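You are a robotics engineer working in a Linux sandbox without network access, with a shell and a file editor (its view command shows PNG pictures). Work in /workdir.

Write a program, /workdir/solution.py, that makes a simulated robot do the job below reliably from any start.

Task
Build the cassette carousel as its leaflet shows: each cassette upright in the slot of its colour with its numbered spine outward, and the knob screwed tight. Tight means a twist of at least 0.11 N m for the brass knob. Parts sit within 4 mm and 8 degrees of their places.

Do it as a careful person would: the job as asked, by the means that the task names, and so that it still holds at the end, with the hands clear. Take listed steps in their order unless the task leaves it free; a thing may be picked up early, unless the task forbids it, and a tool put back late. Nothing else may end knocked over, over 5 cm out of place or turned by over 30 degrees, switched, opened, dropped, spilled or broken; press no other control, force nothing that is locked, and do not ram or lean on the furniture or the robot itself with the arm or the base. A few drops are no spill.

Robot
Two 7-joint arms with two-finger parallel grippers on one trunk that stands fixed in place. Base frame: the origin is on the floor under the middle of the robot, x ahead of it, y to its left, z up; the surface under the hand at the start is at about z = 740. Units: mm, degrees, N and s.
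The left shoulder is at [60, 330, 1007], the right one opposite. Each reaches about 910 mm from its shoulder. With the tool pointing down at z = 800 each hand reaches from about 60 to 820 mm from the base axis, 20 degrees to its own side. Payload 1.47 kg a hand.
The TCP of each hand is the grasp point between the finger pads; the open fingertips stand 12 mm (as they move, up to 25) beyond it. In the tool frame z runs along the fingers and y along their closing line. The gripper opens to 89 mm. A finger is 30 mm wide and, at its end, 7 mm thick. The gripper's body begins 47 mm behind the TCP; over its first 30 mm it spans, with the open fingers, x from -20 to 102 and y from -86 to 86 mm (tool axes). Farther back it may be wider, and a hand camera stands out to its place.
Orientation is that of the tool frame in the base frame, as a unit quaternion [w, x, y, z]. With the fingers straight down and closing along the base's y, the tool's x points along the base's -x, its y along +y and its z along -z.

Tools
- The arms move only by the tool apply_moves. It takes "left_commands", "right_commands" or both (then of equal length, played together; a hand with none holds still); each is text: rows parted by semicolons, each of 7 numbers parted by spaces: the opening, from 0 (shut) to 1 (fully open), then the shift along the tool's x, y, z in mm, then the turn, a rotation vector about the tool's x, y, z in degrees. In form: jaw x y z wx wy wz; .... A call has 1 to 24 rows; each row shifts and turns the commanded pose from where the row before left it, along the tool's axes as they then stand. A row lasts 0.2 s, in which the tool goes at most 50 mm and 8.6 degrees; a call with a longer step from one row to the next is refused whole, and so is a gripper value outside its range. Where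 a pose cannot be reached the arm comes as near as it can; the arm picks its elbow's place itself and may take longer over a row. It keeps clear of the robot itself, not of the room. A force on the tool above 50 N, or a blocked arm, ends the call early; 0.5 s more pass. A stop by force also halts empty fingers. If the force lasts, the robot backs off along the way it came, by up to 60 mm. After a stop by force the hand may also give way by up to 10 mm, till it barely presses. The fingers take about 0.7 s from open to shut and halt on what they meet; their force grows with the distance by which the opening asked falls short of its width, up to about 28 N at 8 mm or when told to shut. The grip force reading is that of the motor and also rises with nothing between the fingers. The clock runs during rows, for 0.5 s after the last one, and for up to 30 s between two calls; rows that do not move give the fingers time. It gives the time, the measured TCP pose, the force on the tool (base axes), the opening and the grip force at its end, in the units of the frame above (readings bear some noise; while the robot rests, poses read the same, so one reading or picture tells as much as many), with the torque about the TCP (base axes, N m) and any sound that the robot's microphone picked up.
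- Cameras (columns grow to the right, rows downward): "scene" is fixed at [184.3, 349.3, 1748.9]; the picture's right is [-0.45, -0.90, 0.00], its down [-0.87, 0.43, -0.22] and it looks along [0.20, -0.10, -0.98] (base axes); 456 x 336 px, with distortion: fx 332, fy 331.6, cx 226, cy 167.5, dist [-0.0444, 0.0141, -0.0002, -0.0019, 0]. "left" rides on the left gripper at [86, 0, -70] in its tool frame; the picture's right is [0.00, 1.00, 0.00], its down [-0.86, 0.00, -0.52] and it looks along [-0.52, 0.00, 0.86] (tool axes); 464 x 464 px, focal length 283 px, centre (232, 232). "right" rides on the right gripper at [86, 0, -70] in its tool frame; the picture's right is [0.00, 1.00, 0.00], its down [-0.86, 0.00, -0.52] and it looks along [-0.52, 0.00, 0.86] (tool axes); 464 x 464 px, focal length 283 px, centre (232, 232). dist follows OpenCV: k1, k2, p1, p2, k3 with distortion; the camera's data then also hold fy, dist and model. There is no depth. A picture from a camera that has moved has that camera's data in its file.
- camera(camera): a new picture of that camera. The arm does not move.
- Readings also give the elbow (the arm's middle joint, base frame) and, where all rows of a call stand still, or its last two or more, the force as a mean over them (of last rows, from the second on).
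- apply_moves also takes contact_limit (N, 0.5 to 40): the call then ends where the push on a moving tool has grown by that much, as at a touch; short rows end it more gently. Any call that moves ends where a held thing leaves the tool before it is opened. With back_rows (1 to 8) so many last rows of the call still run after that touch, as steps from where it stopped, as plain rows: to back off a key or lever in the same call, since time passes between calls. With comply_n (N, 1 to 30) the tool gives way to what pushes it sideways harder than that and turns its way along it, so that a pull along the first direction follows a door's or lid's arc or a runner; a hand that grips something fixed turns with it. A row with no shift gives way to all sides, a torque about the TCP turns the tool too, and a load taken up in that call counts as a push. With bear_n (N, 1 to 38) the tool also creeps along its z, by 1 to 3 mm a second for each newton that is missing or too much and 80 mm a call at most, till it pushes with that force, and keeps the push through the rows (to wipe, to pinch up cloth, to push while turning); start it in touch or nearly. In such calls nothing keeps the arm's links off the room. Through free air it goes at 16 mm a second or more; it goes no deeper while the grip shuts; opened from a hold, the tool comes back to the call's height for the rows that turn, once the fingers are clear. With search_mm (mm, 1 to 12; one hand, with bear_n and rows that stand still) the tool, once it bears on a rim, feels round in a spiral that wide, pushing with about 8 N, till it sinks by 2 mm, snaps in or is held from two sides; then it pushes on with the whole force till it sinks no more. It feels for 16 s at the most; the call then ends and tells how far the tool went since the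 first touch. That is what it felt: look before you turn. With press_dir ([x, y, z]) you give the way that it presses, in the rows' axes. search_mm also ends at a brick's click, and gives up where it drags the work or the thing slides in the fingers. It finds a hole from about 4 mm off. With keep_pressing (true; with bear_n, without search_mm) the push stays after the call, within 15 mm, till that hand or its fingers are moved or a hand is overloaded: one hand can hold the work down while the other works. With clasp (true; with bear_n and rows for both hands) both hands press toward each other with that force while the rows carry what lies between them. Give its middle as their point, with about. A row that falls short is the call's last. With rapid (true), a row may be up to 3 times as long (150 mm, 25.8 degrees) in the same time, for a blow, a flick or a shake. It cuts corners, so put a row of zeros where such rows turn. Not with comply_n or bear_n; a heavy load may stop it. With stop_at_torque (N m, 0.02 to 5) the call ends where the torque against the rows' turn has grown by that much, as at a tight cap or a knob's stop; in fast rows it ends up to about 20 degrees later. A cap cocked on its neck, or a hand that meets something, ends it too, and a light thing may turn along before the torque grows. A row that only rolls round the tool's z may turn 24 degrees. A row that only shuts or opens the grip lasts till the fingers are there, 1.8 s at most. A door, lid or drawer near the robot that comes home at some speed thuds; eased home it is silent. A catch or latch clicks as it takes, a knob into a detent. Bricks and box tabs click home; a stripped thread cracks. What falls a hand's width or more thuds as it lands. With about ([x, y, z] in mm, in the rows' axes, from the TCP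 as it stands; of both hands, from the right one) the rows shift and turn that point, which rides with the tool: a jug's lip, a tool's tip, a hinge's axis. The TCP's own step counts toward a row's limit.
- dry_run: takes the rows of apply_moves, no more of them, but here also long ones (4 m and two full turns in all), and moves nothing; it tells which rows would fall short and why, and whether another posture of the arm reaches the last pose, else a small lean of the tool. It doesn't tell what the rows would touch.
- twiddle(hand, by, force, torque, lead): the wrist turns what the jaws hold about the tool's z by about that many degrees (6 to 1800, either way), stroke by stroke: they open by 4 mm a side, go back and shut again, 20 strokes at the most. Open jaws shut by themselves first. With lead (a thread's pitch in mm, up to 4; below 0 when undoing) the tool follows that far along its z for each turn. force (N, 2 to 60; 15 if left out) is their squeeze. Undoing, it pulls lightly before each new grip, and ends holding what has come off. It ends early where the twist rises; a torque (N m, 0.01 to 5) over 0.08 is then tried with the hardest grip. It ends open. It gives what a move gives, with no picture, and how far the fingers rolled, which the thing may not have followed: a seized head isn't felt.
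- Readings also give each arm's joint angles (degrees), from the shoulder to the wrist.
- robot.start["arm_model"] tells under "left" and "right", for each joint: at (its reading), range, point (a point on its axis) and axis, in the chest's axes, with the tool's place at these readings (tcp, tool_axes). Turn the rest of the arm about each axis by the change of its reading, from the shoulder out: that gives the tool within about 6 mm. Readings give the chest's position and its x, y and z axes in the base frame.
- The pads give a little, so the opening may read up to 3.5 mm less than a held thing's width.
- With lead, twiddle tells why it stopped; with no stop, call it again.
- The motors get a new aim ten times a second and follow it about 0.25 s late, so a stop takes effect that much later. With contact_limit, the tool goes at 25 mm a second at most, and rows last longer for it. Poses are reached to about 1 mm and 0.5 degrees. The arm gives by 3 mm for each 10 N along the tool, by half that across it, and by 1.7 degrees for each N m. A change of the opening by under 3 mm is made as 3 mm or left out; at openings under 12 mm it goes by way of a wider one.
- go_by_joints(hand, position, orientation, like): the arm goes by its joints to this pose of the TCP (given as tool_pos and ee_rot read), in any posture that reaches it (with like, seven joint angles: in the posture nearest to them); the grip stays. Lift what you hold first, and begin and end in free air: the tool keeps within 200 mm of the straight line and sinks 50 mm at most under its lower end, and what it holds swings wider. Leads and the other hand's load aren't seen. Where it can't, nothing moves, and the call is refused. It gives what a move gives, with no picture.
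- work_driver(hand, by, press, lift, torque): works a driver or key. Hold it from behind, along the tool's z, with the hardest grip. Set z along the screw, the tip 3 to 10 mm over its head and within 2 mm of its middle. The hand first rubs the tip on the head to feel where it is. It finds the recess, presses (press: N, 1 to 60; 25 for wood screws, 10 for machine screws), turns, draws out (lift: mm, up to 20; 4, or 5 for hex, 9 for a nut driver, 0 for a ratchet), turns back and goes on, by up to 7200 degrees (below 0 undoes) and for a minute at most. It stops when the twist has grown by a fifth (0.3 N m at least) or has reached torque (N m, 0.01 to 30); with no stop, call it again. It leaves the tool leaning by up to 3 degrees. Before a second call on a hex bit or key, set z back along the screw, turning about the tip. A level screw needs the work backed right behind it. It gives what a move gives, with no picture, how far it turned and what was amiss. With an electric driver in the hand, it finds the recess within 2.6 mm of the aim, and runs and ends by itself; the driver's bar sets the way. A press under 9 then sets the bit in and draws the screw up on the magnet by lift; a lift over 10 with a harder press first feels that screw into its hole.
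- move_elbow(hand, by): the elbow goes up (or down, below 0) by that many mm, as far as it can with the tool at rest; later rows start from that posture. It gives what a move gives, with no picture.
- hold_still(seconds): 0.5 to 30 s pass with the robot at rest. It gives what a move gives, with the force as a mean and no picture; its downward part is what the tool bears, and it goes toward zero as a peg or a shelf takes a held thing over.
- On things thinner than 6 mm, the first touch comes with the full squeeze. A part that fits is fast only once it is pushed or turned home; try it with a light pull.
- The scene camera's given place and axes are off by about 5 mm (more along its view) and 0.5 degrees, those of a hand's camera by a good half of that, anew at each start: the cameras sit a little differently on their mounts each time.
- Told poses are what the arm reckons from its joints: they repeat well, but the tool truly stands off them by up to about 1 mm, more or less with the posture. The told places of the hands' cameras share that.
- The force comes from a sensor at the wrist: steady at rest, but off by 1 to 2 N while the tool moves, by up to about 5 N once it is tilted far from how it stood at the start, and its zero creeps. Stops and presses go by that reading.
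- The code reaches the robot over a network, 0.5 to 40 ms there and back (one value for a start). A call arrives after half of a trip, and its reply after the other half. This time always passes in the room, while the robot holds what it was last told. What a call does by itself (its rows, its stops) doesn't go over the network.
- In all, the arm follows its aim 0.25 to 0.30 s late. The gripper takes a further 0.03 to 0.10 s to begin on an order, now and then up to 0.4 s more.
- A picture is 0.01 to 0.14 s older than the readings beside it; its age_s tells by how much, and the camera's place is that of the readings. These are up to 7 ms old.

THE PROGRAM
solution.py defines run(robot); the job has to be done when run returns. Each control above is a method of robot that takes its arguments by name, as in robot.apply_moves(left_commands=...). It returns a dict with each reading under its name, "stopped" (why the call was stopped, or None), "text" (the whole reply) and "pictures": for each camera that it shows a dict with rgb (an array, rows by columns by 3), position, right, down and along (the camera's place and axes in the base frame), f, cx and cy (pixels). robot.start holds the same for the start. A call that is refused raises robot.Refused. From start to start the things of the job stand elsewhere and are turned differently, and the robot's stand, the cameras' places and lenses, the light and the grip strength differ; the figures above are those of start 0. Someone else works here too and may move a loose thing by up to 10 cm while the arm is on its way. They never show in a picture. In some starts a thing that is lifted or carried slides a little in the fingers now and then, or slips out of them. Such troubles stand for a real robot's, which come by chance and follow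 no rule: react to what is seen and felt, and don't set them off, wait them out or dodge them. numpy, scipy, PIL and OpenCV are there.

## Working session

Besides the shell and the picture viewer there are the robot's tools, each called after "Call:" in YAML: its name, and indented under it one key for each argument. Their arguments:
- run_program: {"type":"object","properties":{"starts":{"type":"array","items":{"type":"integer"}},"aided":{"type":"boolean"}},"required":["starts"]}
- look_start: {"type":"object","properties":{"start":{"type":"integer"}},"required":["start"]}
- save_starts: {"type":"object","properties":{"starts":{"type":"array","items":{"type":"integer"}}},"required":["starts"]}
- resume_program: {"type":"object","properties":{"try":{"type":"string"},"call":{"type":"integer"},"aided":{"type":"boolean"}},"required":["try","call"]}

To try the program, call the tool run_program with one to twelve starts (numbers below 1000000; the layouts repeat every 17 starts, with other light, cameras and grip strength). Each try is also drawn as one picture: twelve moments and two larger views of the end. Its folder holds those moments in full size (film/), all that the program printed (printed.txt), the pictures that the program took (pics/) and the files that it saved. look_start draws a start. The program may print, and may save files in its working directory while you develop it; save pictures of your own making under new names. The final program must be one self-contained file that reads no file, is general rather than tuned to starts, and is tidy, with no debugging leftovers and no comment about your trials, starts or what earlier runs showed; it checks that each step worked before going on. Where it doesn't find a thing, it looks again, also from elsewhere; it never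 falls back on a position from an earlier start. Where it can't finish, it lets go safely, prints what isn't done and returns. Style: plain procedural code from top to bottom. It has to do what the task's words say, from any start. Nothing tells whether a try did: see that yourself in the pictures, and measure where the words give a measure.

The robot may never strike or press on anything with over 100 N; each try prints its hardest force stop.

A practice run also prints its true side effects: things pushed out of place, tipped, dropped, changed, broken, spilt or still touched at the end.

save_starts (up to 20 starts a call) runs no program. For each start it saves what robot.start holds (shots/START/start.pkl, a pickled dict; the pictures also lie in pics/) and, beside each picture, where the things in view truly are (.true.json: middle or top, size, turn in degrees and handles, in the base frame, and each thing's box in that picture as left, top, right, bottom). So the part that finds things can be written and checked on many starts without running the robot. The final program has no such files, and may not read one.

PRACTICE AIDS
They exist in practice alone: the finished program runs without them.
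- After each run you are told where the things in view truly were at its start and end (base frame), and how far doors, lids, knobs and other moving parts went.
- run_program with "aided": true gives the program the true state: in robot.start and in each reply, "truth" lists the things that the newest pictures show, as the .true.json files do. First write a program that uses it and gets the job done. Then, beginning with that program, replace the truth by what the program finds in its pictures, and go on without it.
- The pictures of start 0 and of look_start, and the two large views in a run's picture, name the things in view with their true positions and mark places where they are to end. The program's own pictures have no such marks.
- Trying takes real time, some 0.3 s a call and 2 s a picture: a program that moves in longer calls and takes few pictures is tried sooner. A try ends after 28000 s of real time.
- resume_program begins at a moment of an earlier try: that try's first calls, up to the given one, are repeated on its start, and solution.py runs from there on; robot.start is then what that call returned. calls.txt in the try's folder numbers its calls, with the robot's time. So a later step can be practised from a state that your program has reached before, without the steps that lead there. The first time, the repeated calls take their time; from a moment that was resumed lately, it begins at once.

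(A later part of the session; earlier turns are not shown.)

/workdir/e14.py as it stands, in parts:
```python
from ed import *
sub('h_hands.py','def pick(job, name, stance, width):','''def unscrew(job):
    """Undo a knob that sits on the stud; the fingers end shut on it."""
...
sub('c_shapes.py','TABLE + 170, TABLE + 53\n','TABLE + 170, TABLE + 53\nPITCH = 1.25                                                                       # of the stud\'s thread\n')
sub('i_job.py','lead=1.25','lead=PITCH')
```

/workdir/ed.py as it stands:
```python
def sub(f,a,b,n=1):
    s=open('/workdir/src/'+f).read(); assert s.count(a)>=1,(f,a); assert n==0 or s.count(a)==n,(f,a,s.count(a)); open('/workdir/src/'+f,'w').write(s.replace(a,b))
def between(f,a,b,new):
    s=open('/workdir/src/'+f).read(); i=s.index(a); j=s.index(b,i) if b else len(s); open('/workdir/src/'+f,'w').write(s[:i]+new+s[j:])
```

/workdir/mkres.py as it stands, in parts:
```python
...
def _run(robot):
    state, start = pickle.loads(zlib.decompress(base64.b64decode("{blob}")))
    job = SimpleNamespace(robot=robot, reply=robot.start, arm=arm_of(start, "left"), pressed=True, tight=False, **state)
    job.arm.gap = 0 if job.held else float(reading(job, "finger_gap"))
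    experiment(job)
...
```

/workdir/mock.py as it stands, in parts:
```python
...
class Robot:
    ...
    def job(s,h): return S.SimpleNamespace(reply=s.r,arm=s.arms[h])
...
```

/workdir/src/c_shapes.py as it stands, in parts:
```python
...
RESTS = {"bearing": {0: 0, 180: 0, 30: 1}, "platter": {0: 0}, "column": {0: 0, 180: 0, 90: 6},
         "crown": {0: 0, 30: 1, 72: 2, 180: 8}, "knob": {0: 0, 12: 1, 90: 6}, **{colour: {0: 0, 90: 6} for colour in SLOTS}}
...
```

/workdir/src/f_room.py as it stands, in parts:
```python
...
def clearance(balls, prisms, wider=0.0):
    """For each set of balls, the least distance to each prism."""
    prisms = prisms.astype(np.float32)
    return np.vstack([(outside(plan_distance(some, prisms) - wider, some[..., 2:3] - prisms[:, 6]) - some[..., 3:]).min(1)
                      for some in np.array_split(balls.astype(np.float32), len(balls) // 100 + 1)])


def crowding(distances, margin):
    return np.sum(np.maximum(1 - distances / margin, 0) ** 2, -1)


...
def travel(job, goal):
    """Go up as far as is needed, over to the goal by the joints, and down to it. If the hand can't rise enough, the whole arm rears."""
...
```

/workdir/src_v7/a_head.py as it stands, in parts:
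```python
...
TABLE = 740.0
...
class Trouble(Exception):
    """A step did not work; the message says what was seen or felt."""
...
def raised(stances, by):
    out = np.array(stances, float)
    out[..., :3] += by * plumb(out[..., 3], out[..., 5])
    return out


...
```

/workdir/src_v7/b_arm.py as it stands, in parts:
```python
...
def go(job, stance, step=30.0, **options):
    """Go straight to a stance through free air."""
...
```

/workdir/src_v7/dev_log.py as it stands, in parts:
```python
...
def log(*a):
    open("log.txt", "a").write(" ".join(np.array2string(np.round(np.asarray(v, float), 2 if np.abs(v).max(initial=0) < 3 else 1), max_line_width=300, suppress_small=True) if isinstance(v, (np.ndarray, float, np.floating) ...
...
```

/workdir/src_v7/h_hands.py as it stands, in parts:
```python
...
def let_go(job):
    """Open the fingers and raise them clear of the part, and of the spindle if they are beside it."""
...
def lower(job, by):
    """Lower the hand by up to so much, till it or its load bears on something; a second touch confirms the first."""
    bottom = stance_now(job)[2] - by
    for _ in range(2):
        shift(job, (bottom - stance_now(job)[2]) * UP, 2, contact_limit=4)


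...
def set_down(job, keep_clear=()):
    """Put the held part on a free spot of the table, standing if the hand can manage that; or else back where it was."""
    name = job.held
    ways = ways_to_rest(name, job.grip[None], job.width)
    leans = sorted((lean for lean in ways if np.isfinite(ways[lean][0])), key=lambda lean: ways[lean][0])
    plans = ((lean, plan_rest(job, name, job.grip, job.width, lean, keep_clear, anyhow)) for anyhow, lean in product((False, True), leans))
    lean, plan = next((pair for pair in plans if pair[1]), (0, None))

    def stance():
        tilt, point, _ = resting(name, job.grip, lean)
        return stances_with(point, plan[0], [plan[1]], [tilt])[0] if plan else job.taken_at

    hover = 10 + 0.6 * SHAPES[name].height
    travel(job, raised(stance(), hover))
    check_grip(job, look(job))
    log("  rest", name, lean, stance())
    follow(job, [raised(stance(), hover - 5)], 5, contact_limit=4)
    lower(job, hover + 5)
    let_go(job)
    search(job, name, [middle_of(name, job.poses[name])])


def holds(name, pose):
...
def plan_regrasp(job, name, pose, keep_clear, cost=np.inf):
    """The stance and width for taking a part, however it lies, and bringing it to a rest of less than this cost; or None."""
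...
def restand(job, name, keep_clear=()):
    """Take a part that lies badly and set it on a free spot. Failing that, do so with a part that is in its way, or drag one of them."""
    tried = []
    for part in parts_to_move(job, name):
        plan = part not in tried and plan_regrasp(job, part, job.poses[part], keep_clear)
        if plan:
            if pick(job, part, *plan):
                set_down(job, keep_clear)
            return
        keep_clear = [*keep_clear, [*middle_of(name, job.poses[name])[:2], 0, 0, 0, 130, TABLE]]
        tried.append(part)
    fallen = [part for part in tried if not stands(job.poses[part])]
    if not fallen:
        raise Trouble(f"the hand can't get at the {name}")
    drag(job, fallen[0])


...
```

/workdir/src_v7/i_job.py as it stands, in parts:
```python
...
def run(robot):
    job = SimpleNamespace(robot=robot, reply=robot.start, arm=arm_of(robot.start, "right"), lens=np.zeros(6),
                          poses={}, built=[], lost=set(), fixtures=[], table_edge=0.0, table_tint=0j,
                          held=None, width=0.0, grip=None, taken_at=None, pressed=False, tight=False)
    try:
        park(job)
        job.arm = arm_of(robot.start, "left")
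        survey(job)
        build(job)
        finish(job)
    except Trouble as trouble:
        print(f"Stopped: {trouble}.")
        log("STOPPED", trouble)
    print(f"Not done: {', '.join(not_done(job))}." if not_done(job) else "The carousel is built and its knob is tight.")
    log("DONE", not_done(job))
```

```bash
cd /workdir && cp src_v7/f_room.py src/f_room.py && python3 - <<'E'
from ed import *
between('f_room.py','''                cost += 100 * crowding(clearance(balls, near, wider=25)''','''    if up[2] > now[2] + 2:''','''                gaps = clearance(balls, near)
                least = (gaps - np.minimum(gaps[0] - 3, 0)).min()
                cost += 100 * crowding(clearance(balls, near, wider=25).min(0), 20) + 20 * max(8 - least, 0) + 1e4 * (least < 0)
                if cost < best[0]:
                    best = (cost, up, [*via, last], least)
    cost, up, route, least = best
    log("  travel", now, "to", goal, "up", up[2], "via", len(route) - 1, "cost", cost, "least", least)
    if least < 0 and now[2] > TABLE + 300:
        raise Trouble("there is no free way for the hand")
    if least < 0:
        go(job, raised(now, 50), 10, contact_limit=8)
        travel(job, goal)
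        return
''')
E
sed -n '/^def travel/,/^def withdraw/p' src/f_room.py; ./mk.sh dev_log.py; (OMP_NUM_THREADS=1 timeout 500 sh -c 'python3 mock.py 12 4 15; python3 mock.py 14 5 6 7 8 9 10 11 12' > v/a.txt &  OMP_NUM_THREADS=1 timeout 500 python3 mock.py 2 > v/b.txt; wait); cat v/a.txt v/b.txt | sed "s/'WARN J7 1..'//; s/turns.*//; s/'WARN reach[^']*'/R/g" | cut -c1-190
```

```text
def travel(job, goal):
    """Go up as far as is needed, over to the goal by the joints, and down to it."""
    arm, now, prisms = job.arm, stance_now(job), np.vstack([obstacles(job), TABLE_TOP])
    heights = np.arange(min(now[2], goal[2]), max(now[2], goal[2], TABLE + 380) + 1, 20)
    ups, firsts = rising(arm, now, heights, reading(job, "joint angles"))
    _, lasts = rising(arm, goal, heights)
    _, middles = rising(arm, home(arm, heights[0]), heights)
    load = finger_balls(max(arm.gap, job.width * bool(job.held)))
    if job.held:
        load = np.vstack([load, load_balls(job.held, job.grip)])
    best = (np.inf,)
    for height, up, first, last, between in zip(heights, ups, firsts, lasts, middles):
        for via in ([], [np.append(between[:6], first[6]), np.append(between[:6], last[6])]):
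            cost = 0.05 * (height - heights[0]) + 4 * len(via)
            if cost < best[0]:
                chain = links(arm, np.vstack([first, along_joints([first, *via, last], 2.0)]))
                balls = np.hstack([on_tool(chain, load), arm_balls(chain, arm.gap)])
                near = prisms[plan_distance(chain.tcp, prisms).min(0) < 350]
                gaps = clearance(balls, near)
                least = (gaps - np.minimum(gaps[0] - 3, 0)).min()
                cost += 100 * crowding(clearance(balls, near, wider=25).min(0), 20) + 20 * max(8 - least, 0) + 1e4 * (least < 0)
                if cost < best[0]:
                    best = (cost, up, [*via, last], least)
    cost, up, route, least = best
    log("  travel", now, "to", goal, "up", up[2], "via", len(route) - 1, "cost", cost, "least", least)
    if least < 0 and now[2] > TABLE + 300:
        raise Trouble("there is no free way for the hand")
    if least < 0:
        go(job, raised(now, 50), 10, contact_limit=8)
        travel(job, goal)
        return
    if up[2] > now[2] + 2:
        go(job, up)
    swing(job, along_joints([reading(job, "joint angles"), *route], 35.0))
    go(job, goal)


def withdraw(job):
4 12 calls 799 31s least 6.7 via 2 [] DONE [] 
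15 12 calls 938 36s least -8.5 via 4 [R, R, R] DONE [] 
5 14 calls 3446 189s least 20.0 via 61 ["TROUBLE the yellow can't be brought to its place"] DONE ['yellow', 'orang 
6 14 calls 838 30s least 18.6 via 2 [] DONE [] 
7 14 calls 779 30s least 12.0 via 5 ['WARN dragged bearing', ] DONE [] 
8 14 calls 878 31s least 7.1 via 3 [] DONE [] 
9 14 calls 829 32s least 18.8 via 1 [] DONE [] 
10 14 calls 728 23s least 3.0 via 0 [R, R, R] DONE [] 
11 14 calls 882 28s least 18.6 via 5 [] DONE [] 
12 14 calls 929 32s least 18.4 via 3 ['WARN dragged blue', ] DONE [] 
0 2 calls 662 18s least 19.9 via 2 ['MOVED foot [416. 230.]', ] DONE [] 
1 2 calls 660 22s least 19.6 via 0 ['MOVED platter [ 640. -129.]', ] DONE [] 
2 2 calls 580 17s least 19.0 via 1 ['MOVED platter [ 630. -116.]', ] DONE [] 
3 2 calls 550 13s least 19.1 via 0 ['MOVED platter [ 480. -102.]', ] DONE [] 
4 2 calls 534 14s least 19.9 via 0 ['MOVED crown [785. 191.]', ] DONE [] 
5 2 calls 552 14s least 18.8 via 0 ['MOVED column [775. 267.]', ] DONE [] 
6 2 calls 581 14s least 19.9 via 0 ['MOVED column [430. 522.]', ] DONE [] 
7 2 calls 672 24s least 18.9 via 0 ['MOVED foot [391. 112.]', ] DONE [] 
8 2 calls 651 20s least 19.1 via 0 ['MOVED knob [837. 223.]', ] DONE [] 
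9 2 calls 590 19s least 18.8 via 0 ['MOVED crown [ 429. -182.]', ] DONE [] 
10 2 calls 531 12s least 19.4 via 0 ['MOVED platter [472.   2.]', ] DONE [] 
11 2 calls 576 15s least 19.6 via 1 ['MOVED foot [678. 167.]', ] DONE [] 
12 2 calls 655 22s least 12.6 via 0 ['MOVED foot [736. 135.]', ] DONE [] 
13 2 calls 654 19s least 19.7 via 0 ['MOVED platter [ 631. -116.]', ] DONE [] 
14 2 calls 524 13s least 19.9 via 0 ['MOVED foot [521. 112.]', ] DONE [] 
15 2 calls 642 18s least 16.5 via 1 ['MOVED knob [597. 486.]', ] DONE [] 
16 2 calls 626 18s least 19.1 via 0 ['MOVED knob [479. 234.]', ] DONE [] 
```

```bash
cd /workdir && OMP_NUM_THREADS=1 python3 mock.py 14 5 | cut -c1-100; grep -E "DROP|regrasp|  rest|TURN|drag|TROUBLE" v/mock.txt | head -24 | cut -c1-160
```

```text
5 14 calls 3446 169s least 20.0 via 61 ["TROUBLE the yellow can't be brought to its place"] DONE ['y
DROP column [828. 244. 754.] 90
  regrasp column -4.7 [808.3 213.6 775.  249.3 -20.  -20. ] 27.4 lean -180 tilt -290.0 tried 1
  rest column -180 [448.7 -12.2 811.9 340.   70.    0. ]
TURN -60
DROP yellow [781. 176. 748.] 90
  regrasp yellow -151.3 [764.6 145.3 768.1  61.3  40.    0. ] 69 lean -90 tilt 40.0 tried 1
  rest yellow -90 [464.  365.7 768.1  80.   40.    0. ]
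  regrasp yellow -43.7 [468.7 392.7 761.2 260.    0.    0. ] 69 lean 90 tilt 0.0 tried 1
  rest yellow 90 [471.3 392.6 761.2 280.   -0.   -0. ]
  regrasp yellow -39.1 [467.8 412.7 763.1 100.   10.   -0. ] 69 lean -90 tilt 10.0 tried 1
  rest yellow -90 [467.8 412.7 763.1 100.   10.    0. ]
  regrasp yellow -39.1 [467.8 412.6 763.1 100.   10.   -0. ] 69 lean -90 tilt 10.0 tried 1
  rest yellow -90 [467.8 412.7 763.1 100.   10.    0. ]
  regrasp yellow -39.1 [467.8 412.6 763.1 100.   10.   -0. ] 69 lean -90 tilt 10.0 tried 1
  rest yellow -90 [467.8 412.7 763.1 100.   10.    0. ]
  regrasp yellow -39.1 [467.8 412.6 763.1 100.   10.   -0. ] 69 lean -90 tilt 10.0 tried 1
  rest yellow -90 [467.8 412.7 763.1 100.   10.    0. ]
  regrasp yellow -39.1 [467.8 412.6 763.1 100.   10.   -0. ] 69 lean -90 tilt 10.0 tried 1
  rest yellow -90 [467.8 412.7 763.1 100.   10.    0. ]
  regrasp yellow -39.1 [467.8 412.6 763.1 100.   10.   -0. ] 69 lean -90 tilt 10.0 tried 1
  rest yellow -90 [467.8 412.7 763.1 100.   10.    0. ]
  regrasp yellow -39.1 [467.8 412.6 763.1 100.   10.   -0. ] 69 lean -90 tilt 10.0 tried 1
  rest yellow -90 [467.8 412.7 763.1 100.   10.    0. ]
  regrasp yellow -39.1 [467.8 412.6 763.1 100.   10.   -0. ] 69 lean -90 tilt 10.0 tried 1
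```

View /workdir/v/bad14.png

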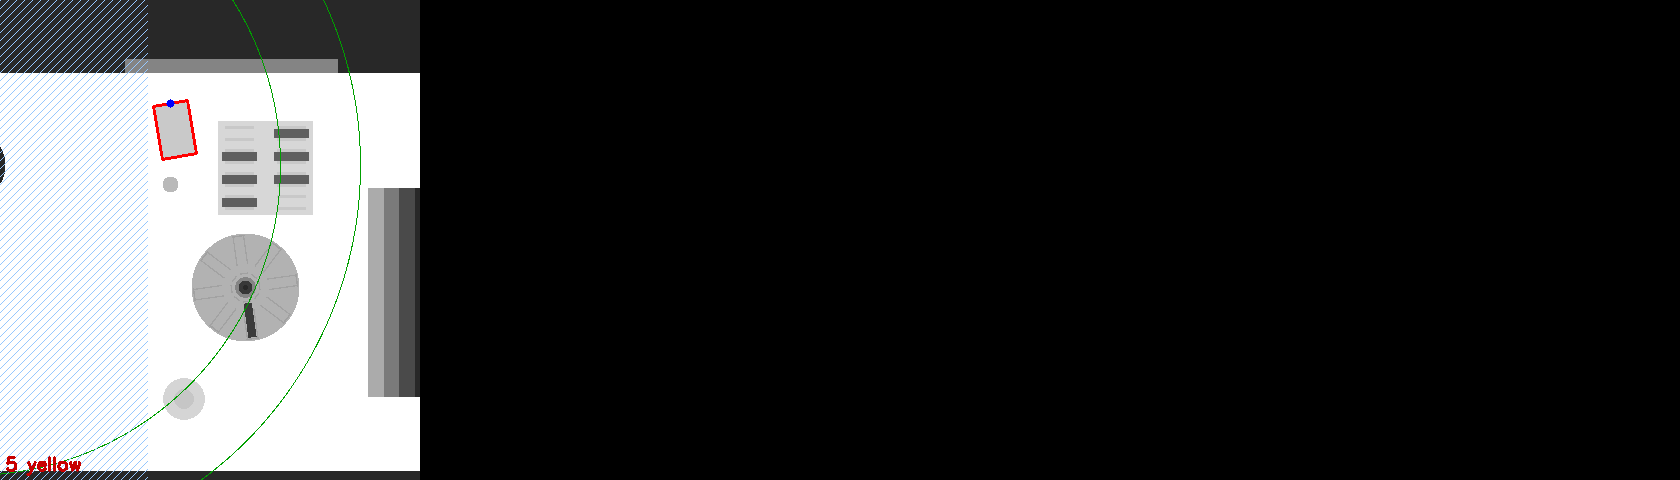

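```bash
cd /workdir && python3 - <<'E'
from ed import *
sub('h_hands.py','''        plan = part not in tried and plan_regrasp(job, part, job.poses[part], keep_clear)
''','''        plan = part in job.laid and plan_regrasp(job, part, job.poses[part], keep_clear, job.laid.pop(part))
        plan = plan or part not in tried and plan_regrasp(job, part, job.poses[part], keep_clear)
''')
sub('h_hands.py','''    """Take a part that lies badly and set it on a free spot. Failing that, do so with a part that is in its way, or drag one of them."""
''','''    """Take a part that lies badly and set it on a free spot. Failing that, do so with a part that is in its way, or drag one of them.

    A part that the hand has laid down on its way to standing goes on to a better rest if it can.
    """
''')
sub('h_hands.py','''    lower(job, hover + 5)
    let_go(job)
''','''    lower(job, hover + 5)
    let_go(job)
    if RESTS[name][abs(lean)] > 2:
        job.laid[name] = RESTS[name][abs(lean)]
''')
sub('i_job.py','lost=set(), fixtures','lost=set(), laid={}, fixtures')
E
sed -i 's/pressed=True, tight=False/pressed=True, tight=False, laid={{}}/' mkres.py
./mk.sh dev_log.py; (OMP_NUM_THREADS=1 timeout 570 sh -c 'python3 mock.py 14 5 13 14 15 16; python3 mock.py 15' > v/a.txt &  OMP_NUM_THREADS=1 timeout 570 python3 mock.py 16 > v/b.txt; wait); cat v/a.txt v/b.txt | sed "s/'WARN J7 1..'//; s/turns.*//; s/'WARN reach[^']*'/R/g" | cut -c1-190
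```

```text
5 14 calls 820 25s least 9.2 via 1 [] DONE [] 
13 14 calls 901 37s least 18.2 via 2 [] DONE [] 
14 14 calls 709 22s least 17.8 via 2 ['WARN dragged purple', ] DONE [] 
15 14 calls 807 24s least 17.6 via 2 [] DONE [] 
16 14 calls 809 25s least 19.9 via 1 [] DONE [] 
0 15 calls 828 30s least 14.3 via 7 [] DONE [] 
1 15 calls 916 34s least 15.6 via 7 [] DONE [] 
2 15 calls 899 40s least 8.5 via 6 ['WARN dragged knob', ] DONE [] 
3 15 calls 820 31s least 9.4 via 0 [] DONE [] 
4 15 calls 805 30s least 13.6 via 2 [] DONE [] 
5 15 calls 872 33s least 16.6 via 2 [] DONE [] 
6 15 calls 831 30s least 19.9 via 0 [] DONE [] 
7 15 calls 771 25s least 20.0 via 0 [] DONE [] 
8 15 calls 225 21s least 20.2 via 0 ["TROUBLE the hand can't get at the yellow"] DONE ['yellow', 'orang 
9 15 calls 922 41s least 18.0 via 0 [] DONE [] 
10 15 calls 791 32s least 18.7 via 4 [] DONE [] 
11 15 calls 816 28s least 19.2 via 0 [] DONE [] 
12 15 calls 1031 58s least 4.6 via 7 ['WARN dragged pink', ] DONE [] 
0 16 calls 799 27s least 9.4 via 0 [] DONE [] 
1 16 calls 1006 44s least 12.6 via 7 ['WARN dragged pink', ] DONE [] 
2 16 calls 895 43s least 10.0 via 3 ['WARN dragged pink', ] DONE [] 
3 16 calls 822 29s least 19.8 via 0 [] DONE [] 
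4 16 calls 904 40s least 13.6 via 2 [] DONE [] 
5 16 calls 762 27s least 19.5 via 3 [] DONE [] 
6 16 calls 792 24s least 19.6 via 0 [] DONE [] 
7 16 calls 825 24s least 16.1 via 0 [] DONE [] 
8 16 calls 908 44s least 15.7 via 1 ['WARN dragged yellow', ] DONE [] 
9 16 calls 865 35s least 12.6 via 1 [] DONE [] 
10 16 calls 836 33s least 3.0 via 5 [R, R, R] DONE [] 
11 16 calls 857 35s least 10.9 via 1 [] DONE [] 
12 16 calls 879 32s least 19.9 via 1 [] DONE [] 
13 16 calls 850 29s least 13.2 via 2 [] DONE [] 
14 16 calls 737 23s least 19.8 via 1 [] DONE [] 
15 16 calls 773 24s least 3.0 via 1 [R, ] DONE [] 
16 16 calls 956 41s least 13.6 via 4 ['WARN dragged blue', ] DONE [] 
```

```bash
cd /workdir && rm -rf src_v8 && cp -r src src_v8 && python3 final.py && grep -nE "log\(|trace\(|keep\(|open\(|pickle|truth" solution.py | head; wc -l solution.py
```

```text
unused top ['run']
2160 lines; longest 140
734:        light = np.log(colours_at(view, strip).max(-1) + 6).reshape(-1, 5).mean(1)
2166 solution.py
```

Call:
run_program:
  starts: [307,308,309,310,311,312,313,314,315,316,317,318]

```text
start 307: the program ran to its end; ended at 1021 s after 642 calls; force stops 0; side effects: none; picture: runs/048_start307/film.png
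truly, at the start (base frame, mm): carousel foot middle [682.0, 126.0, 831.0], turned 112.0 degrees; brass bearing middle [524.0, 370.0, 745.0], turned -12.0 degrees; carousel platter middle [712.0, -112.0, 763.0], turned -81.0 degrees; red cassette case middle [752.0, 398.0, 798.0], turned -90.0 degrees; orange cassette case middle [648.0, 352.0, 798.0], turned -90.0 degrees; yellow cassette case middle [752.0, 306.0, 798.0], turned -90.0 degrees; green cassette case middle [648.0, 444.0, 798.0], turned -90.0 degrees; teal cassette case middle [648.0, 306.0, 798.0], turned -90.0 degrees; blue cassette case middle [752.0, 352.0, 798.0], turned -90.0 degrees; purple cassette case middle [648.0, 398.0, 798.0], turned -90.0 degrees; pink cassette case middle [752.0, 444.0, 798.0], turned -90.0 degrees; carousel column middle [841.0, 184.0, 776.0], turned 166.0 degrees; carousel crown middle [523.0, 97.0, 750.0], turned -61.0 degrees; brass knob middle [487.0, 303.0, 755.0], turned 2.0 degrees; lantern post middle [555.0, -267.0, 828.0], turned -90.0 degrees; lantern post middle [555.0, -319.0, 828.0], turned 90.0 degrees
truly, at the end (base frame, mm): carousel platter middle [682.0, 126.0, 794.0], turned 7.0 degrees; red cassette case middle [689.0, 60.0, 831.0], turned 7.0 degrees; orange cassette case middle [733.0, 85.0, 831.0], turned 52.0 degrees; yellow cassette case middle [746.0, 133.0, 831.0], turned 97.0 degrees; green cassette case middle [722.0, 177.0, 831.0], turned 141.0 degrees; teal cassette case middle [675.0, 192.0, 831.0], turned -173.0 degrees; blue cassette case middle [629.0, 168.0, 831.0], turned -128.0 degrees; purple cassette case middle [615.0, 118.0, 831.0], turned -84.0 degrees; pink cassette case middle [640.0, 74.0, 831.0], turned -38.0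 degrees; carousel column middle [682.0, 126.0, 853.0], turned -129.0 degrees; carousel crown middle [682.0, 126.0, 899.0], turned -91.0 degrees; brass knob middle [682.0, 126.0, 925.0], turned 15.0 degrees; lantern post middle [555.0, -423.0, 828.0], turned -90.0 degrees; brass post cap middle [525.0, -525.0, 753.0], turned 90.0 degrees; lantern post middle [555.0, -371.0, 828.0], turned 0.0 degrees
The carousel is built and its knob is tight.

start 308: the program ran to its end; ended at 901 s after 558 calls; force stops 0; side effects: none; picture: runs/048_start308/film.png
truly, at the start (base frame, mm): carousel foot middle [586.0, 102.0, 831.0], turned -112.0 degrees; brass bearing middle [431.0, 84.0, 745.0], turned -126.0 degrees; carousel platter middle [703.0, -145.0, 763.0], turned -86.0 degrees; red cassette case middle [702.0, 348.0, 798.0], turned -90.0 degrees; orange cassette case middle [598.0, 302.0, 798.0], turned -90.0 degrees; yellow cassette case middle [702.0, 256.0, 798.0], turned -90.0 degrees; green cassette case middle [598.0, 394.0, 798.0], turned -90.0 degrees; teal cassette case middle [598.0, 256.0, 798.0], turned -90.0 degrees; blue cassette case middle [702.0, 302.0, 798.0], turned -90.0 degrees; purple cassette case middle [598.0, 348.0, 798.0], turned -90.0 degrees; pink cassette case middle [702.0, 394.0, 798.0], turned -90.0 degrees; carousel column middle [493.0, 384.0, 776.0], turned -35.0 degrees; carousel crown middle [479.0, -74.0, 750.0], turned 22.0 degrees; brass knob middle [802.0, 411.0, 755.0], turned -110.0 degrees; lantern post middle [505.0, -317.0, 828.0], turned -90.0 degrees; lantern post middle [505.0, -369.0, 828.0], turned 90.0 degrees
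truly, at the end (base frame, mm): carousel platter middle [586.0, 102.0, 794.0], turned 162.0 degrees; red cassette case middle [605.0, 165.0, 831.0], turned 162.0 degrees; orange cassette case middle [555.0, 160.0, 831.0], turned -153.0 degrees; yellow cassette case middle [523.0, 122.0, 831.0], turned -108.0 degrees; green cassette case middle [528.0, 72.0, 831.0], turned -62.0 degrees; teal cassette case middle [566.0, 40.0, 831.0], turned -18.0 degrees; blue cassette case middle [616.0, 44.0, 831.0], turned 27.0 degrees; purple cassette case middle [648.0, 83.0, 831.0], turned 73.0 degrees; pink cassette case middle [645.0, 133.0, 831.0], turned 117.0 degrees; carousel crown middle [586.0, 103.0, 899.0], turned 22.0 degrees; brass knob middle [586.0, 102.0, 925.0], turned 102.0 degrees; lantern post middle [505.0, -473.0, 828.0], turned -90.0 degrees; lantern post middle [505.0, -421.0, 828.0], turned 0.0 degrees; lantern post middle [505.0, -369.0, 828.0], turned 90.0 degrees; brass post cap middle [475.0, -575.0, 753.0], turned 90.0 degrees; lantern post middle [505.0, -317.0, 828.0], turned -90.0 degrees
The carousel is built and its knob is tight.

start 309: the program ran to its end; ended at 987 s after 620 calls; force stops 0; side effects: none; picture: runs/048_start309/film.png
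truly, at the start (base frame, mm): carousel foot middle [648.0, 89.0, 831.0], turned -90.0 degrees; brass bearing middle [685.0, 205.0, 745.0], turned 2.0 degrees; carousel platter middle [510.0, -147.0, 763.0], turned 98.0 degrees; red cassette case middle [652.0, 348.0, 798.0], turned -90.0 degrees; orange cassette case middle [548.0, 302.0, 798.0], turned -90.0 degrees; yellow cassette case middle [652.0, 256.0, 798.0], turned -90.0 degrees; green cassette case middle [548.0, 394.0, 798.0], turned -90.0 degrees; teal cassette case middle [548.0, 256.0, 798.0], turned -90.0 degrees; blue cassette case middle [652.0, 302.0, 798.0], turned -90.0 degrees; purple cassette case middle [548.0, 348.0, 798.0], turned -90.0 degrees; pink cassette case middle [652.0, 394.0, 798.0], turned -90.0 degrees; carousel column middle [464.0, 193.0, 776.0], turned 4.0 degrees; carousel crown middle [485.0, 60.0, 750.0], turned -114.0 degrees; brass knob middle [452.0, 418.0, 755.0], turned 141.0 degrees; lantern post middle [455.0, -317.0, 828.0], turned -90.0 degrees; lantern post middle [455.0, -369.0, 828.0], turned 90.0 degrees
truly, at the end (base frame, mm): carousel platter middle [634.0, 91.0, 794.0], turned -53.0 degrees; red cassette case middle [580.0, 52.0, 831.0], turned -53.0 degrees; orange cassette case middle [624.0, 25.0, 831.0], turned -8.0 degrees; yellow cassette case middle [672.0, 39.0, 831.0], turned 37.0 degrees; green cassette case middle [698.0, 81.0, 831.0], turned 82.0 degrees; teal cassette case middle [687.0, 130.0, 831.0], turned 127.0 degrees; blue cassette case middle [644.0, 157.0, 831.0], turned 172.0 degrees; purple cassette case middle [594.0, 144.0, 831.0], turned -143.0 degrees; pink cassette case middle [568.0, 101.0, 831.0], turned -98.0 degrees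; carousel crown middle [634.0, 91.0, 899.0], turned -105.0 degrees; brass knob middle [634.0, 91.0, 925.0], turned 132.0 degrees; lantern post middle [455.0, -473.0, 828.0], turned -90.0 degrees; lantern post middle [455.0, -421.0, 828.0], turned 0.0 degrees; lantern post middle [455.0, -369.0, 828.0], turned 90.0 degrees; brass post cap middle [425.0, -575.0, 753.0], turned 90.0 degrees; lantern post middle [455.0, -317.0, 828.0], turned -90.0 degrees
At foot: the crown can't be found.
The carousel is built and its knob is tight.

start 310: the program ran to its end; ended at 1357 s after 868 calls; force stops 0; side effects: none; picture: runs/048_start310/film.png
truly, at the start (base frame, mm): carousel foot middle [587.0, 112.0, 831.0], turned -17.0 degrees; brass bearing middle [783.0, 81.0, 745.0], turned -120.0 degrees; carousel platter middle [645.0, -122.0, 763.0], turned -103.0 degrees; red cassette case middle [702.0, 348.0, 798.0], turned -90.0 degrees; orange cassette case middle [598.0, 302.0, 798.0], turned -90.0 degrees; yellow cassette case middle [702.0, 256.0, 798.0], turned -90.0 degrees; green cassette case middle [598.0, 394.0, 798.0], turned -90.0 degrees; teal cassette case middle [598.0, 256.0, 798.0], turned -90.0 degrees; blue cassette case middle [702.0, 302.0, 798.0], turned -90.0 degrees; purple cassette case middle [598.0, 348.0, 798.0], turned -90.0 degrees; pink cassette case middle [702.0, 394.0, 798.0], turned -90.0 degrees; carousel column middle [464.0, 319.0, 776.0], turned -176.0 degrees; carousel crown middle [733.0, 173.0, 750.0], turned -99.0 degrees; brass knob middle [564.0, 459.0, 755.0], turned 83.0 degrees; lantern post middle [505.0, -317.0, 828.0], turned -90.0 degrees; lantern post middle [505.0, -369.0, 828.0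], turned 90.0 degrees
truly, at the end (base frame, mm): carousel foot middle [587.0, 112.0, 831.0], turned -17.0 degrees; carousel platter middle [587.0, 112.0, 794.0], turned -163.0 degrees; red cassette case middle [567.0, 175.0, 831.0], turned -162.0 degrees; orange cassette case middle [528.0, 143.0, 831.0], turned -118.0 degrees; yellow cassette case middle [524.0, 93.0, 831.0], turned -74.0 degrees; green cassette case middle [556.0, 54.0, 831.0], turned -27.0 degrees; teal cassette case middle [606.0, 49.0, 831.0], turned 17.0 degrees; blue cassette case middle [645.0, 81.0, 831.0], turned 62.0 degrees; purple cassette case middle [649.0, 132.0, 831.0], turned 107.0 degrees; pink cassette case middle [617.0, 170.0, 831.0], turned 152.0 degrees; carousel column middle [587.0, 112.0, 853.0], turned 98.0 degrees; carousel crown middle [587.0, 112.0, 899.0], turned -95.0 degrees; brass knob middle [587.0, 112.0, 925.0], turned -76.0 degrees; lantern post middle [505.0, -473.0, 828.0], turned -90.0 degrees; lantern post middle [505.0, -421.0, 828.0], turned 0.0 degrees; lantern post middle [505.0, -369.0, 828.0], turned 90.0 degrees
At foot: the crown left the fingers.
At bearing: the fingers didn't close on the bearing as they should.
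At red: the red left the fingers.
The carousel is built and its knob is tight.

start 311: the program ran to its end; ended at 908 s after 548 calls; force stops 0; side effects: none; picture: runs/048_start311/film.png
truly, at the start (base frame, mm): carousel foot middle [610.0, 86.0, 831.0], turned -171.0 degrees; brass bearing middle [757.0, 137.0, 745.0], turned 64.0 degrees; carousel platter middle [687.0, -142.0, 763.0], turned -107.0 degrees; red cassette case middle [702.0, 348.0, 798.0], turned -90.0 degrees; orange cassette case middle [598.0, 302.0, 798.0], turned -90.0 degrees; yellow cassette case middle [702.0, 256.0, 798.0], turned -90.0 degrees; green cassette case middle [598.0, 394.0, 798.0], turned -90.0 degrees; teal cassette case middle [598.0, 256.0, 798.0], turned -90.0 degrees; blue cassette case middle [702.0, 302.0, 798.0], turned -90.0 degrees; purple cassette case middle [598.0, 348.0, 798.0], turned -90.0 degrees; pink cassette case middle [702.0, 394.0, 798.0], turned -90.0 degrees; carousel column middle [727.0, 211.0, 776.0], turned -136.0 degrees; carousel crown middle [487.0, -137.0, 750.0], turned -83.0 degrees; brass knob middle [460.0, 291.0, 755.0], turned 149.0 degrees; paper panel middle [623.0, -350.0, 811.0], turned -90.0 degrees; paper panel middle [667.0, -350.0, 811.0], turned -90.0 degrees
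truly, at the end (base frame, mm): carousel platter middle [531.0, 118.0, 794.0], turned -169.0 degrees; red cassette case middle [518.0, 183.0, 831.0], turned -169.0 degrees; orange cassette case middle [477.0, 155.0, 831.0], turned -123.0 degrees; yellow cassette case middle [467.0, 105.0, 831.0], turned -79.0 degrees; green cassette case middle [496.0, 63.0, 831.0], turned -33.0 degrees; teal cassette case middle [544.0, 54.0, 831.0], turned 11.0 degrees; blue cassette case middle [586.0, 82.0, 831.0], turned 57.0 degrees; purple cassette case middle [596.0, 131.0, 831.0], turned 101.0 degrees; pink cassette case middle [568.0, 174.0, 831.0], turned 146.0 degrees; carousel crown middle [531.0, 118.0, 899.0], turned -81.0 degrees; brass knob middle [531.0, 118.0, 925.0], turned 180.0 degrees; lantern post middle [505.0, -473.0, 828.0], turned -90.0 degrees; lantern post middle [505.0, -421.0, 828.0], turned 0.0 degrees; lantern post middle [505.0, -369.0, 828.0], turned 90.0 degrees; brass post cap middle [475.0, -575.0, 753.0], turned 90.0 degrees; lantern post middle [505.0, -317.0, 828.0], turned -90.0 degrees
The carousel is built and its knob is tight.

start 312: the program ran to its end; ended at 912 s after 552 calls; force stops 0; side effects: none; picture: runs/048_start312/film.png
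truly, at the start (base frame, mm): carousel foot middle [702.0, 215.0, 831.0], turned 3.0 degrees; brass bearing middle [587.0, 230.0, 745.0], turned 101.0 degrees; carousel platter middle [689.0, -62.0, 763.0], turned -83.0 degrees; red cassette case middle [702.0, 448.0, 798.0], turned -90.0 degrees; orange cassette case middle [598.0, 402.0, 798.0], turned -90.0 degrees; yellow cassette case middle [702.0, 356.0, 798.0], turned -90.0 degrees; green cassette case middle [598.0, 494.0, 798.0], turned -90.0 degrees; teal cassette case middle [598.0, 356.0, 798.0], turned -90.0 degrees; blue cassette case middle [702.0, 402.0, 798.0], turned -90.0 degrees; purple cassette case middle [598.0, 448.0, 798.0], turned -90.0 degrees; pink cassette case middle [702.0, 494.0, 798.0], turned -90.0 degrees; carousel column middle [506.0, 458.0, 776.0], turned -38.0 degrees; carousel crown middle [481.0, 116.0, 750.0], turned -149.0 degrees; brass knob middle [505.0, 380.0, 755.0], turned 11.0 degrees; lantern post middle [505.0, -217.0, 828.0], turned -90.0 degrees; lantern post middle [505.0, -269.0, 828.0], turned 90.0 degrees
truly, at the end (base frame, mm): carousel platter middle [702.0, 216.0, 794.0], turned -6.0 degrees; red cassette case middle [694.0, 150.0, 831.0], turned -6.0 degrees; orange cassette case middle [742.0, 164.0, 831.0], turned 39.0 degrees; yellow cassette case middle [767.0, 208.0, 831.0], turned 84.0 degrees; green cassette case middle [753.0, 256.0, 831.0], turned 128.0 degrees; teal cassette case middle [710.0, 282.0, 831.0], turned 174.0 degrees; blue cassette case middle [660.0, 268.0, 831.0], turned -141.0 degrees; purple cassette case middle [635.0, 223.0, 831.0], turned -96.0 degrees; pink cassette case middle [650.0, 174.0, 831.0], turned -51.0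 degrees; carousel crown middle [702.0, 216.0, 899.0], turned -79.0 degrees; brass knob middle [702.0, 216.0, 925.0], turned 114.0 degrees; lantern post middle [505.0, -373.0, 828.0], turned -90.0 degrees; brass post cap middle [475.0, -475.0, 753.0], turned 90.0 degrees; lantern post middle [505.0, -321.0, 828.0], turned 0.0 degrees; brass post cap middle [535.0, -495.0, 753.0], turned 90.0 degrees
The carousel is built and its knob is tight.

start 313: the program ran to its end; ended at 852 s after 511 calls; force stops 0; side effects: none; picture: runs/048_start313/film.png
truly, at the start (base frame, mm): carousel foot middle [485.0, 109.0, 831.0], turned -112.0 degrees; brass bearing middle [280.0, 338.0, 745.0], turned -163.0 degrees; carousel platter middle [476.0, -118.0, 763.0], turned -84.0 degrees; red cassette case middle [502.0, 348.0, 798.0], turned -90.0 degrees; orange cassette case middle [398.0, 302.0, 798.0], turned -90.0 degrees; yellow cassette case middle [502.0, 256.0, 798.0], turned -90.0 degrees; green cassette case middle [398.0, 394.0, 798.0], turned -90.0 degrees; teal cassette case middle [398.0, 256.0, 798.0], turned -90.0 degrees; blue cassette case middle [502.0, 302.0, 798.0], turned -90.0 degrees; purple cassette case middle [398.0, 348.0, 798.0], turned -90.0 degrees; pink cassette case middle [502.0, 394.0, 798.0], turned -90.0 degrees; carousel column middle [237.0, 180.0, 776.0], turned -180.0 degrees; carousel crown middle [282.0, -79.0, 750.0], turned -36.0 degrees; brass knob middle [322.0, 208.0, 755.0], turned -115.0 degrees; carousel leaflet middle [740.0, 123.0, 873.0], turned -88.0 degrees; paper panel middle [503.0, -350.0, 811.0], turned -90.0 degrees
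truly, at the end (base frame, mm): carousel platter middle [485.0, 109.0, 794.0], turned -95.0 degrees; red cassette case middle [420.0, 116.0, 831.0], turned -96.0 degrees; orange cassette case middle [434.0, 68.0, 831.0], turned -51.0 degrees; yellow cassette case middle [478.0, 45.0, 831.0], turned -6.0 degrees; green cassette case middle [527.0, 58.0, 831.0], turned 40.0 degrees; teal cassette case middle [550.0, 103.0, 831.0], turned 84.0 degrees; blue cassette case middle [536.0, 150.0, 831.0], turned 130.0 degrees; purple cassette case middle [492.0, 175.0, 831.0], turned 174.0 degrees; pink cassette case middle [443.0, 161.0, 831.0], turned -141.0 degrees; carousel crown middle [485.0, 109.0, 899.0], turned 24.0 degrees; brass knob middle [485.0, 109.0, 925.0], turned -13.0 degrees; lantern post middle [305.0, -473.0, 828.0], turned -90.0 degrees; lantern post middle [305.0, -421.0, 828.0], turned 0.0 degrees; lantern post middle [305.0, -369.0, 828.0], turned 90.0 degrees; brass post cap middle [275.0, -575.0, 753.0], turned 90.0 degrees; brass post cap middle [335.0, -595.0, 753.0], turned 90.0 degrees
The carousel is built and its knob is tight.

start 314: the program ran to its end; ended at 1248 s after 814 calls; force stops 0; side effects: none; picture: runs/048_start314/film.png
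truly, at the start (base frame, mm): carousel foot middle [749.0, 114.0, 831.0], turned 159.0 degrees; brass bearing middle [537.0, 365.0, 745.0], turned 67.0 degrees; carousel platter middle [743.0, -144.0, 763.0], turned -7.0 degrees; red cassette case middle [752.0, 348.0, 798.0], turned -90.0 degrees; orange cassette case middle [648.0, 302.0, 798.0], turned -90.0 degrees; yellow cassette case middle [752.0, 256.0, 798.0], turned -90.0 degrees; green cassette case middle [648.0, 394.0, 798.0], turned -90.0 degrees; teal cassette case middle [648.0, 256.0, 798.0], turned -90.0 degrees; blue cassette case middle [752.0, 302.0, 798.0], turned -90.0 degrees; purple cassette case middle [648.0, 348.0, 798.0], turned -90.0 degrees; pink cassette case middle [752.0, 394.0, 798.0], turned -90.0 degrees; carousel column middle [542.0, 95.0, 776.0], turned -65.0 degrees; carousel crown middle [506.0, -69.0, 750.0], turned -141.0 degrees; brass knob middle [862.0, 278.0, 755.0], turned 71.0 degrees; lantern post middle [555.0, -317.0, 828.0], turned -90.0 degrees; lantern post middle [555.0, -369.0, 828.0], turned 90.0 degrees
truly, at the end (base frame, mm): carousel platter middle [684.0, 120.0, 794.0], turned 21.0 degrees; red cassette case middle [707.0, 57.0, 831.0], turned 21.0 degrees; orange cassette case middle [743.0, 92.0, 831.0], turned 66.0 degrees; yellow cassette case middle [746.0, 142.0, 831.0], turned 110.0 degrees; green cassette case middle [712.0, 179.0, 831.0], turned 155.0 degrees; teal cassette case middle [662.0, 181.0, 831.0], turned -160.0 degrees; blue cassette case middle [624.0, 148.0, 831.0], turned -114.0 degrees; purple cassette case middle [622.0, 97.0, 831.0], turned -70.0 degrees; pink cassette case middle [656.0, 59.0, 831.0], turned -25.0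 degrees; carousel crown middle [685.0, 119.0, 899.0], turned -122.0 degrees; brass knob middle [685.0, 120.0, 925.0], turned 130.0 degrees; lantern post middle [555.0, -473.0, 828.0], turned -90.0 degrees; lantern post middle [555.0, -421.0, 828.0], turned 0.0 degrees; brass post cap middle [525.0, -575.0, 753.0], turned 90.0 degrees; lantern post middle [555.0, -369.0, 828.0], turned 90.0 degrees
At platter: the platter left the fingers.
At platter: the platter doesn't go into its place.
The carousel is built and its knob is tight.

start 315: the program ran to its end; ended at 951 s after 587 calls; force stops 0; side effects: none; picture: runs/048_start315/film.png
truly, at the start (base frame, mm): carousel foot middle [645.0, 75.0, 831.0], turned -86.0 degrees; brass bearing middle [424.0, 325.0, 745.0], turned -15.0 degrees; carousel platter middle [625.0, -158.0, 763.0], turned -80.0 degrees; red cassette case middle [652.0, 348.0, 798.0], turned -90.0 degrees; orange cassette case middle [548.0, 302.0, 798.0], turned -90.0 degrees; yellow cassette case middle [652.0, 256.0, 798.0], turned -90.0 degrees; green cassette case middle [548.0, 394.0, 798.0], turned -90.0 degrees; teal cassette case middle [548.0, 256.0, 798.0], turned -90.0 degrees; blue cassette case middle [652.0, 302.0, 798.0], turned -90.0 degrees; purple cassette case middle [548.0, 348.0, 798.0], turned -90.0 degrees; pink cassette case middle [652.0, 394.0, 798.0], turned -90.0 degrees; carousel column middle [444.0, 92.0, 776.0], turned 30.0 degrees; carousel crown middle [434.0, -94.0, 750.0], turned -91.0 degrees; brass knob middle [512.0, 35.0, 755.0], turned -123.0 degrees; lantern post middle [455.0, -317.0, 828.0], turned -90.0 degrees; lantern post middle [455.0, -369.0, 828.0],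 turned 90.0 degrees
truly, at the end (base frame, mm): carousel platter middle [645.0, 75.0, 794.0], turned 6.0 degrees; red cassette case middle [651.0, 10.0, 831.0], turned 6.0 degrees; orange cassette case middle [695.0, 33.0, 831.0], turned 51.0 degrees; yellow cassette case middle [710.0, 81.0, 831.0], turned 96.0 degrees; green cassette case middle [687.0, 125.0, 831.0], turned 141.0 degrees; teal cassette case middle [639.0, 140.0, 831.0], turned -174.0 degrees; blue cassette case middle [593.0, 117.0, 831.0], turned -129.0 degrees; purple cassette case middle [578.0, 69.0, 831.0], turned -84.0 degrees; pink cassette case middle [602.0, 23.0, 831.0], turned -39.0 degrees; carousel crown middle [645.0, 75.0, 899.0], turned -60.0 degrees; brass knob middle [645.0, 75.0, 925.0], turned -93.0 degrees; lantern post middle [455.0, -473.0, 828.0], turned -90.0 degrees; lantern post middle [455.0, -421.0, 828.0], turned 0.0 degrees; lantern post middle [455.0, -369.0, 828.0], turned 90.0 degrees; brass post cap middle [425.0, -575.0, 753.0], turned 90.0 degrees; lantern post middle [455.0, -317.0, 828.0], turned -90.0 degrees
The carousel is built and its knob is tight.

start 316: the program ran to its end; ended at 799 s after 492 calls; force stops 0; side effects: none; picture: runs/048_start316/film.png
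truly, at the start (base frame, mm): carousel foot middle [497.0, 182.0, 831.0], turned 136.0 degrees; brass bearing middle [316.0, 184.0, 745.0], turned -119.0 degrees; carousel platter middle [498.0, -53.0, 763.0], turned -177.0 degrees; red cassette case middle [502.0, 448.0, 798.0], turned -90.0 degrees; orange cassette case middle [398.0, 402.0, 798.0], turned -90.0 degrees; yellow cassette case middle [502.0, 356.0, 798.0], turned -90.0 degrees; green cassette case middle [398.0, 494.0, 798.0], turned -90.0 degrees; teal cassette case middle [398.0, 356.0, 798.0], turned -90.0 degrees; blue cassette case middle [502.0, 402.0, 798.0], turned -90.0 degrees; purple cassette case middle [398.0, 448.0, 798.0], turned -90.0 degrees; pink cassette case middle [502.0, 494.0, 798.0], turned -90.0 degrees; carousel column middle [344.0, -45.0, 776.0], turned -53.0 degrees; carousel crown middle [306.0, 86.0, 750.0], turned 84.0 degrees; brass knob middle [278.0, 516.0, 755.0], turned -79.0 degrees; lantern post middle [305.0, -217.0, 828.0], turned -90.0 degrees; paper panel middle [423.0, -250.0, 811.0], turned -90.0 degrees
truly, at the end (base frame, mm): carousel platter middle [497.0, 182.0, 794.0], turned -178.0 degrees; red cassette case middle [495.0, 247.0, 831.0], turned -178.0 degrees; orange cassette case middle [449.0, 227.0, 831.0], turned -133.0 degrees; yellow cassette case middle [432.0, 180.0, 831.0], turned -87.0 degrees; green cassette case middle [453.0, 134.0, 831.0], turned -43.0 degrees; teal cassette case middle [500.0, 117.0, 831.0], turned 2.0 degrees; blue cassette case middle [546.0, 137.0, 831.0], turned 47.0 degrees; purple cassette case middle [563.0, 185.0, 831.0], turned 92.0 degrees; pink cassette case middle [542.0, 230.0, 831.0], turned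 137.0 degrees; carousel crown middle [498.0, 182.0, 899.0], turned 134.0 degrees; brass knob middle [497.0, 182.0, 925.0], turned -87.0 degrees; lantern post middle [305.0, -373.0, 828.0], turned -90.0 degrees; brass post cap middle [275.0, -475.0, 753.0], turned 90.0 degrees; brass post cap middle [335.0, -495.0, 753.0], turned 90.0 degrees; lantern post middle [305.0, -321.0, 828.0], turned 0.0 degrees; lantern post middle [305.0, -269.0, 828.0], turned 90.0 degrees
The carousel is built and its knob is tight.

start 317: the program ran to its end; ended at 951 s after 596 calls; force stops 0; side effects: none; picture: runs/048_start317/film.png
truly, at the start (base frame, mm): carousel foot middle [719.0, 219.0, 831.0], turned -53.0 degrees; brass bearing middle [579.0, 223.0, 745.0], turned -5.0 degrees; carousel platter middle [599.0, -47.0, 763.0], turned -158.0 degrees; red cassette case middle [702.0, 448.0, 798.0], turned -90.0 degrees; orange cassette case middle [598.0, 402.0, 798.0], turned -90.0 degrees; yellow cassette case middle [702.0, 356.0, 798.0], turned -90.0 degrees; green cassette case middle [598.0, 494.0, 798.0], turned -90.0 degrees; teal cassette case middle [598.0, 356.0, 798.0], turned -90.0 degrees; blue cassette case middle [702.0, 402.0, 798.0], turned -90.0 degrees; purple cassette case middle [598.0, 448.0, 798.0], turned -90.0 degrees; pink cassette case middle [702.0, 494.0, 798.0], turned -90.0 degrees; carousel column middle [512.0, 383.0, 776.0], turned -137.0 degrees; carousel crown middle [478.0, 182.0, 750.0], turned -3.0 degrees; brass knob middle [478.0, 551.0, 755.0], turned 171.0 degrees; lantern post middle [505.0, -217.0, 828.0], turned -90.0 degrees; paper panel middle [623.0, -250.0, 811.0], turned -90.0 degrees
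truly, at the end (base frame, mm): carousel platter middle [708.0, 220.0, 794.0], turned 16.0 degrees; red cassette case middle [726.0, 156.0, 831.0], turned 16.0 degrees; orange cassette case middle [765.0, 188.0, 831.0], turned 61.0 degrees; yellow cassette case middle [771.0, 237.0, 831.0], turned 106.0 degrees; green cassette case middle [740.0, 277.0, 831.0], turned 151.0 degrees; teal cassette case middle [690.0, 283.0, 831.0], turned -164.0 degrees; blue cassette case middle [649.0, 252.0, 831.0], turned -119.0 degrees; purple cassette case middle [644.0, 202.0, 831.0], turned -74.0 degrees; pink cassette case middle [675.0, 162.0, 831.0], turned -29.0 degrees; carousel crown middle [708.0, 220.0, 899.0], turned 67.0 degrees; brass knob middle [708.0, 220.0, 925.0], turned 12.0 degrees; lantern post middle [505.0, -373.0, 828.0], turned -90.0 degrees; brass post cap middle [475.0, -475.0, 753.0], turned 90.0 degrees; lantern post middle [505.0, -321.0, 828.0], turned 0.0 degrees; brass post cap middle [535.0, -495.0, 753.0], turned 90.0 degrees
The carousel is built and its knob is tight.

start 318: the program ran to its end; ended at 1170 s after 746 calls; force stops 0; side effects: none; picture: runs/048_start318/film.png
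truly, at the start (base frame, mm): carousel foot middle [723.0, 192.0, 831.0], turned 148.0 degrees; brass bearing middle [589.0, 265.0, 745.0], turned -9.0 degrees; carousel platter middle [705.0, -64.0, 763.0], turned -93.0 degrees; red cassette case middle [752.0, 448.0, 798.0], turned -90.0 degrees; orange cassette case middle [648.0, 402.0, 798.0], turned -90.0 degrees; yellow cassette case middle [752.0, 356.0, 798.0], turned -90.0 degrees; green cassette case middle [648.0, 494.0, 798.0], turned -90.0 degrees; teal cassette case middle [648.0, 356.0, 798.0], turned -90.0 degrees; blue cassette case middle [752.0, 402.0, 798.0], turned -90.0 degrees; purple cassette case middle [648.0, 448.0, 798.0], turned -90.0 degrees; pink cassette case middle [752.0, 494.0, 798.0], turned -90.0 degrees; carousel column middle [512.0, 349.0, 776.0], turned 83.0 degrees; carousel crown middle [532.0, 17.0, 750.0], turned 177.0 degrees; brass knob middle [550.0, 172.0, 755.0], turned 43.0 degrees; lantern post middle [555.0, -217.0, 828.0], turned -90.0 degrees; lantern post middle [555.0, -269.0, 828.0], turned 90.0 degrees
truly, at the end (base frame, mm): carousel platter middle [702.0, 193.0, 794.0], turned 4.0 degrees; red cassette case middle [705.0, 126.0, 831.0], turned 4.0 degrees; orange cassette case middle [750.0, 149.0, 831.0], turned 49.0 degrees; yellow cassette case middle [767.0, 196.0, 831.0], turned 93.0 degrees; green cassette case middle [746.0, 241.0, 831.0], turned 138.0 degrees; teal cassette case middle [699.0, 258.0, 831.0], turned -177.0 degrees; blue cassette case middle [652.0, 237.0, 831.0], turned -131.0 degrees; purple cassette case middle [635.0, 189.0, 831.0], turned -87.0 degrees; pink cassette case middle [657.0, 143.0, 831.0], turned -42.0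 degrees; carousel crown middle [703.0, 193.0, 899.0], turned -152.0 degrees; brass knob middle [702.0, 192.0, 925.0], turned 78.0 degrees; brass post cap middle [525.0, -475.0, 753.0], turned 90.0 degrees
At foot: the fingers didn't close on the knob as they should.
At pink: the pink left the fingers.
The carousel is built and its knob is tight.
```

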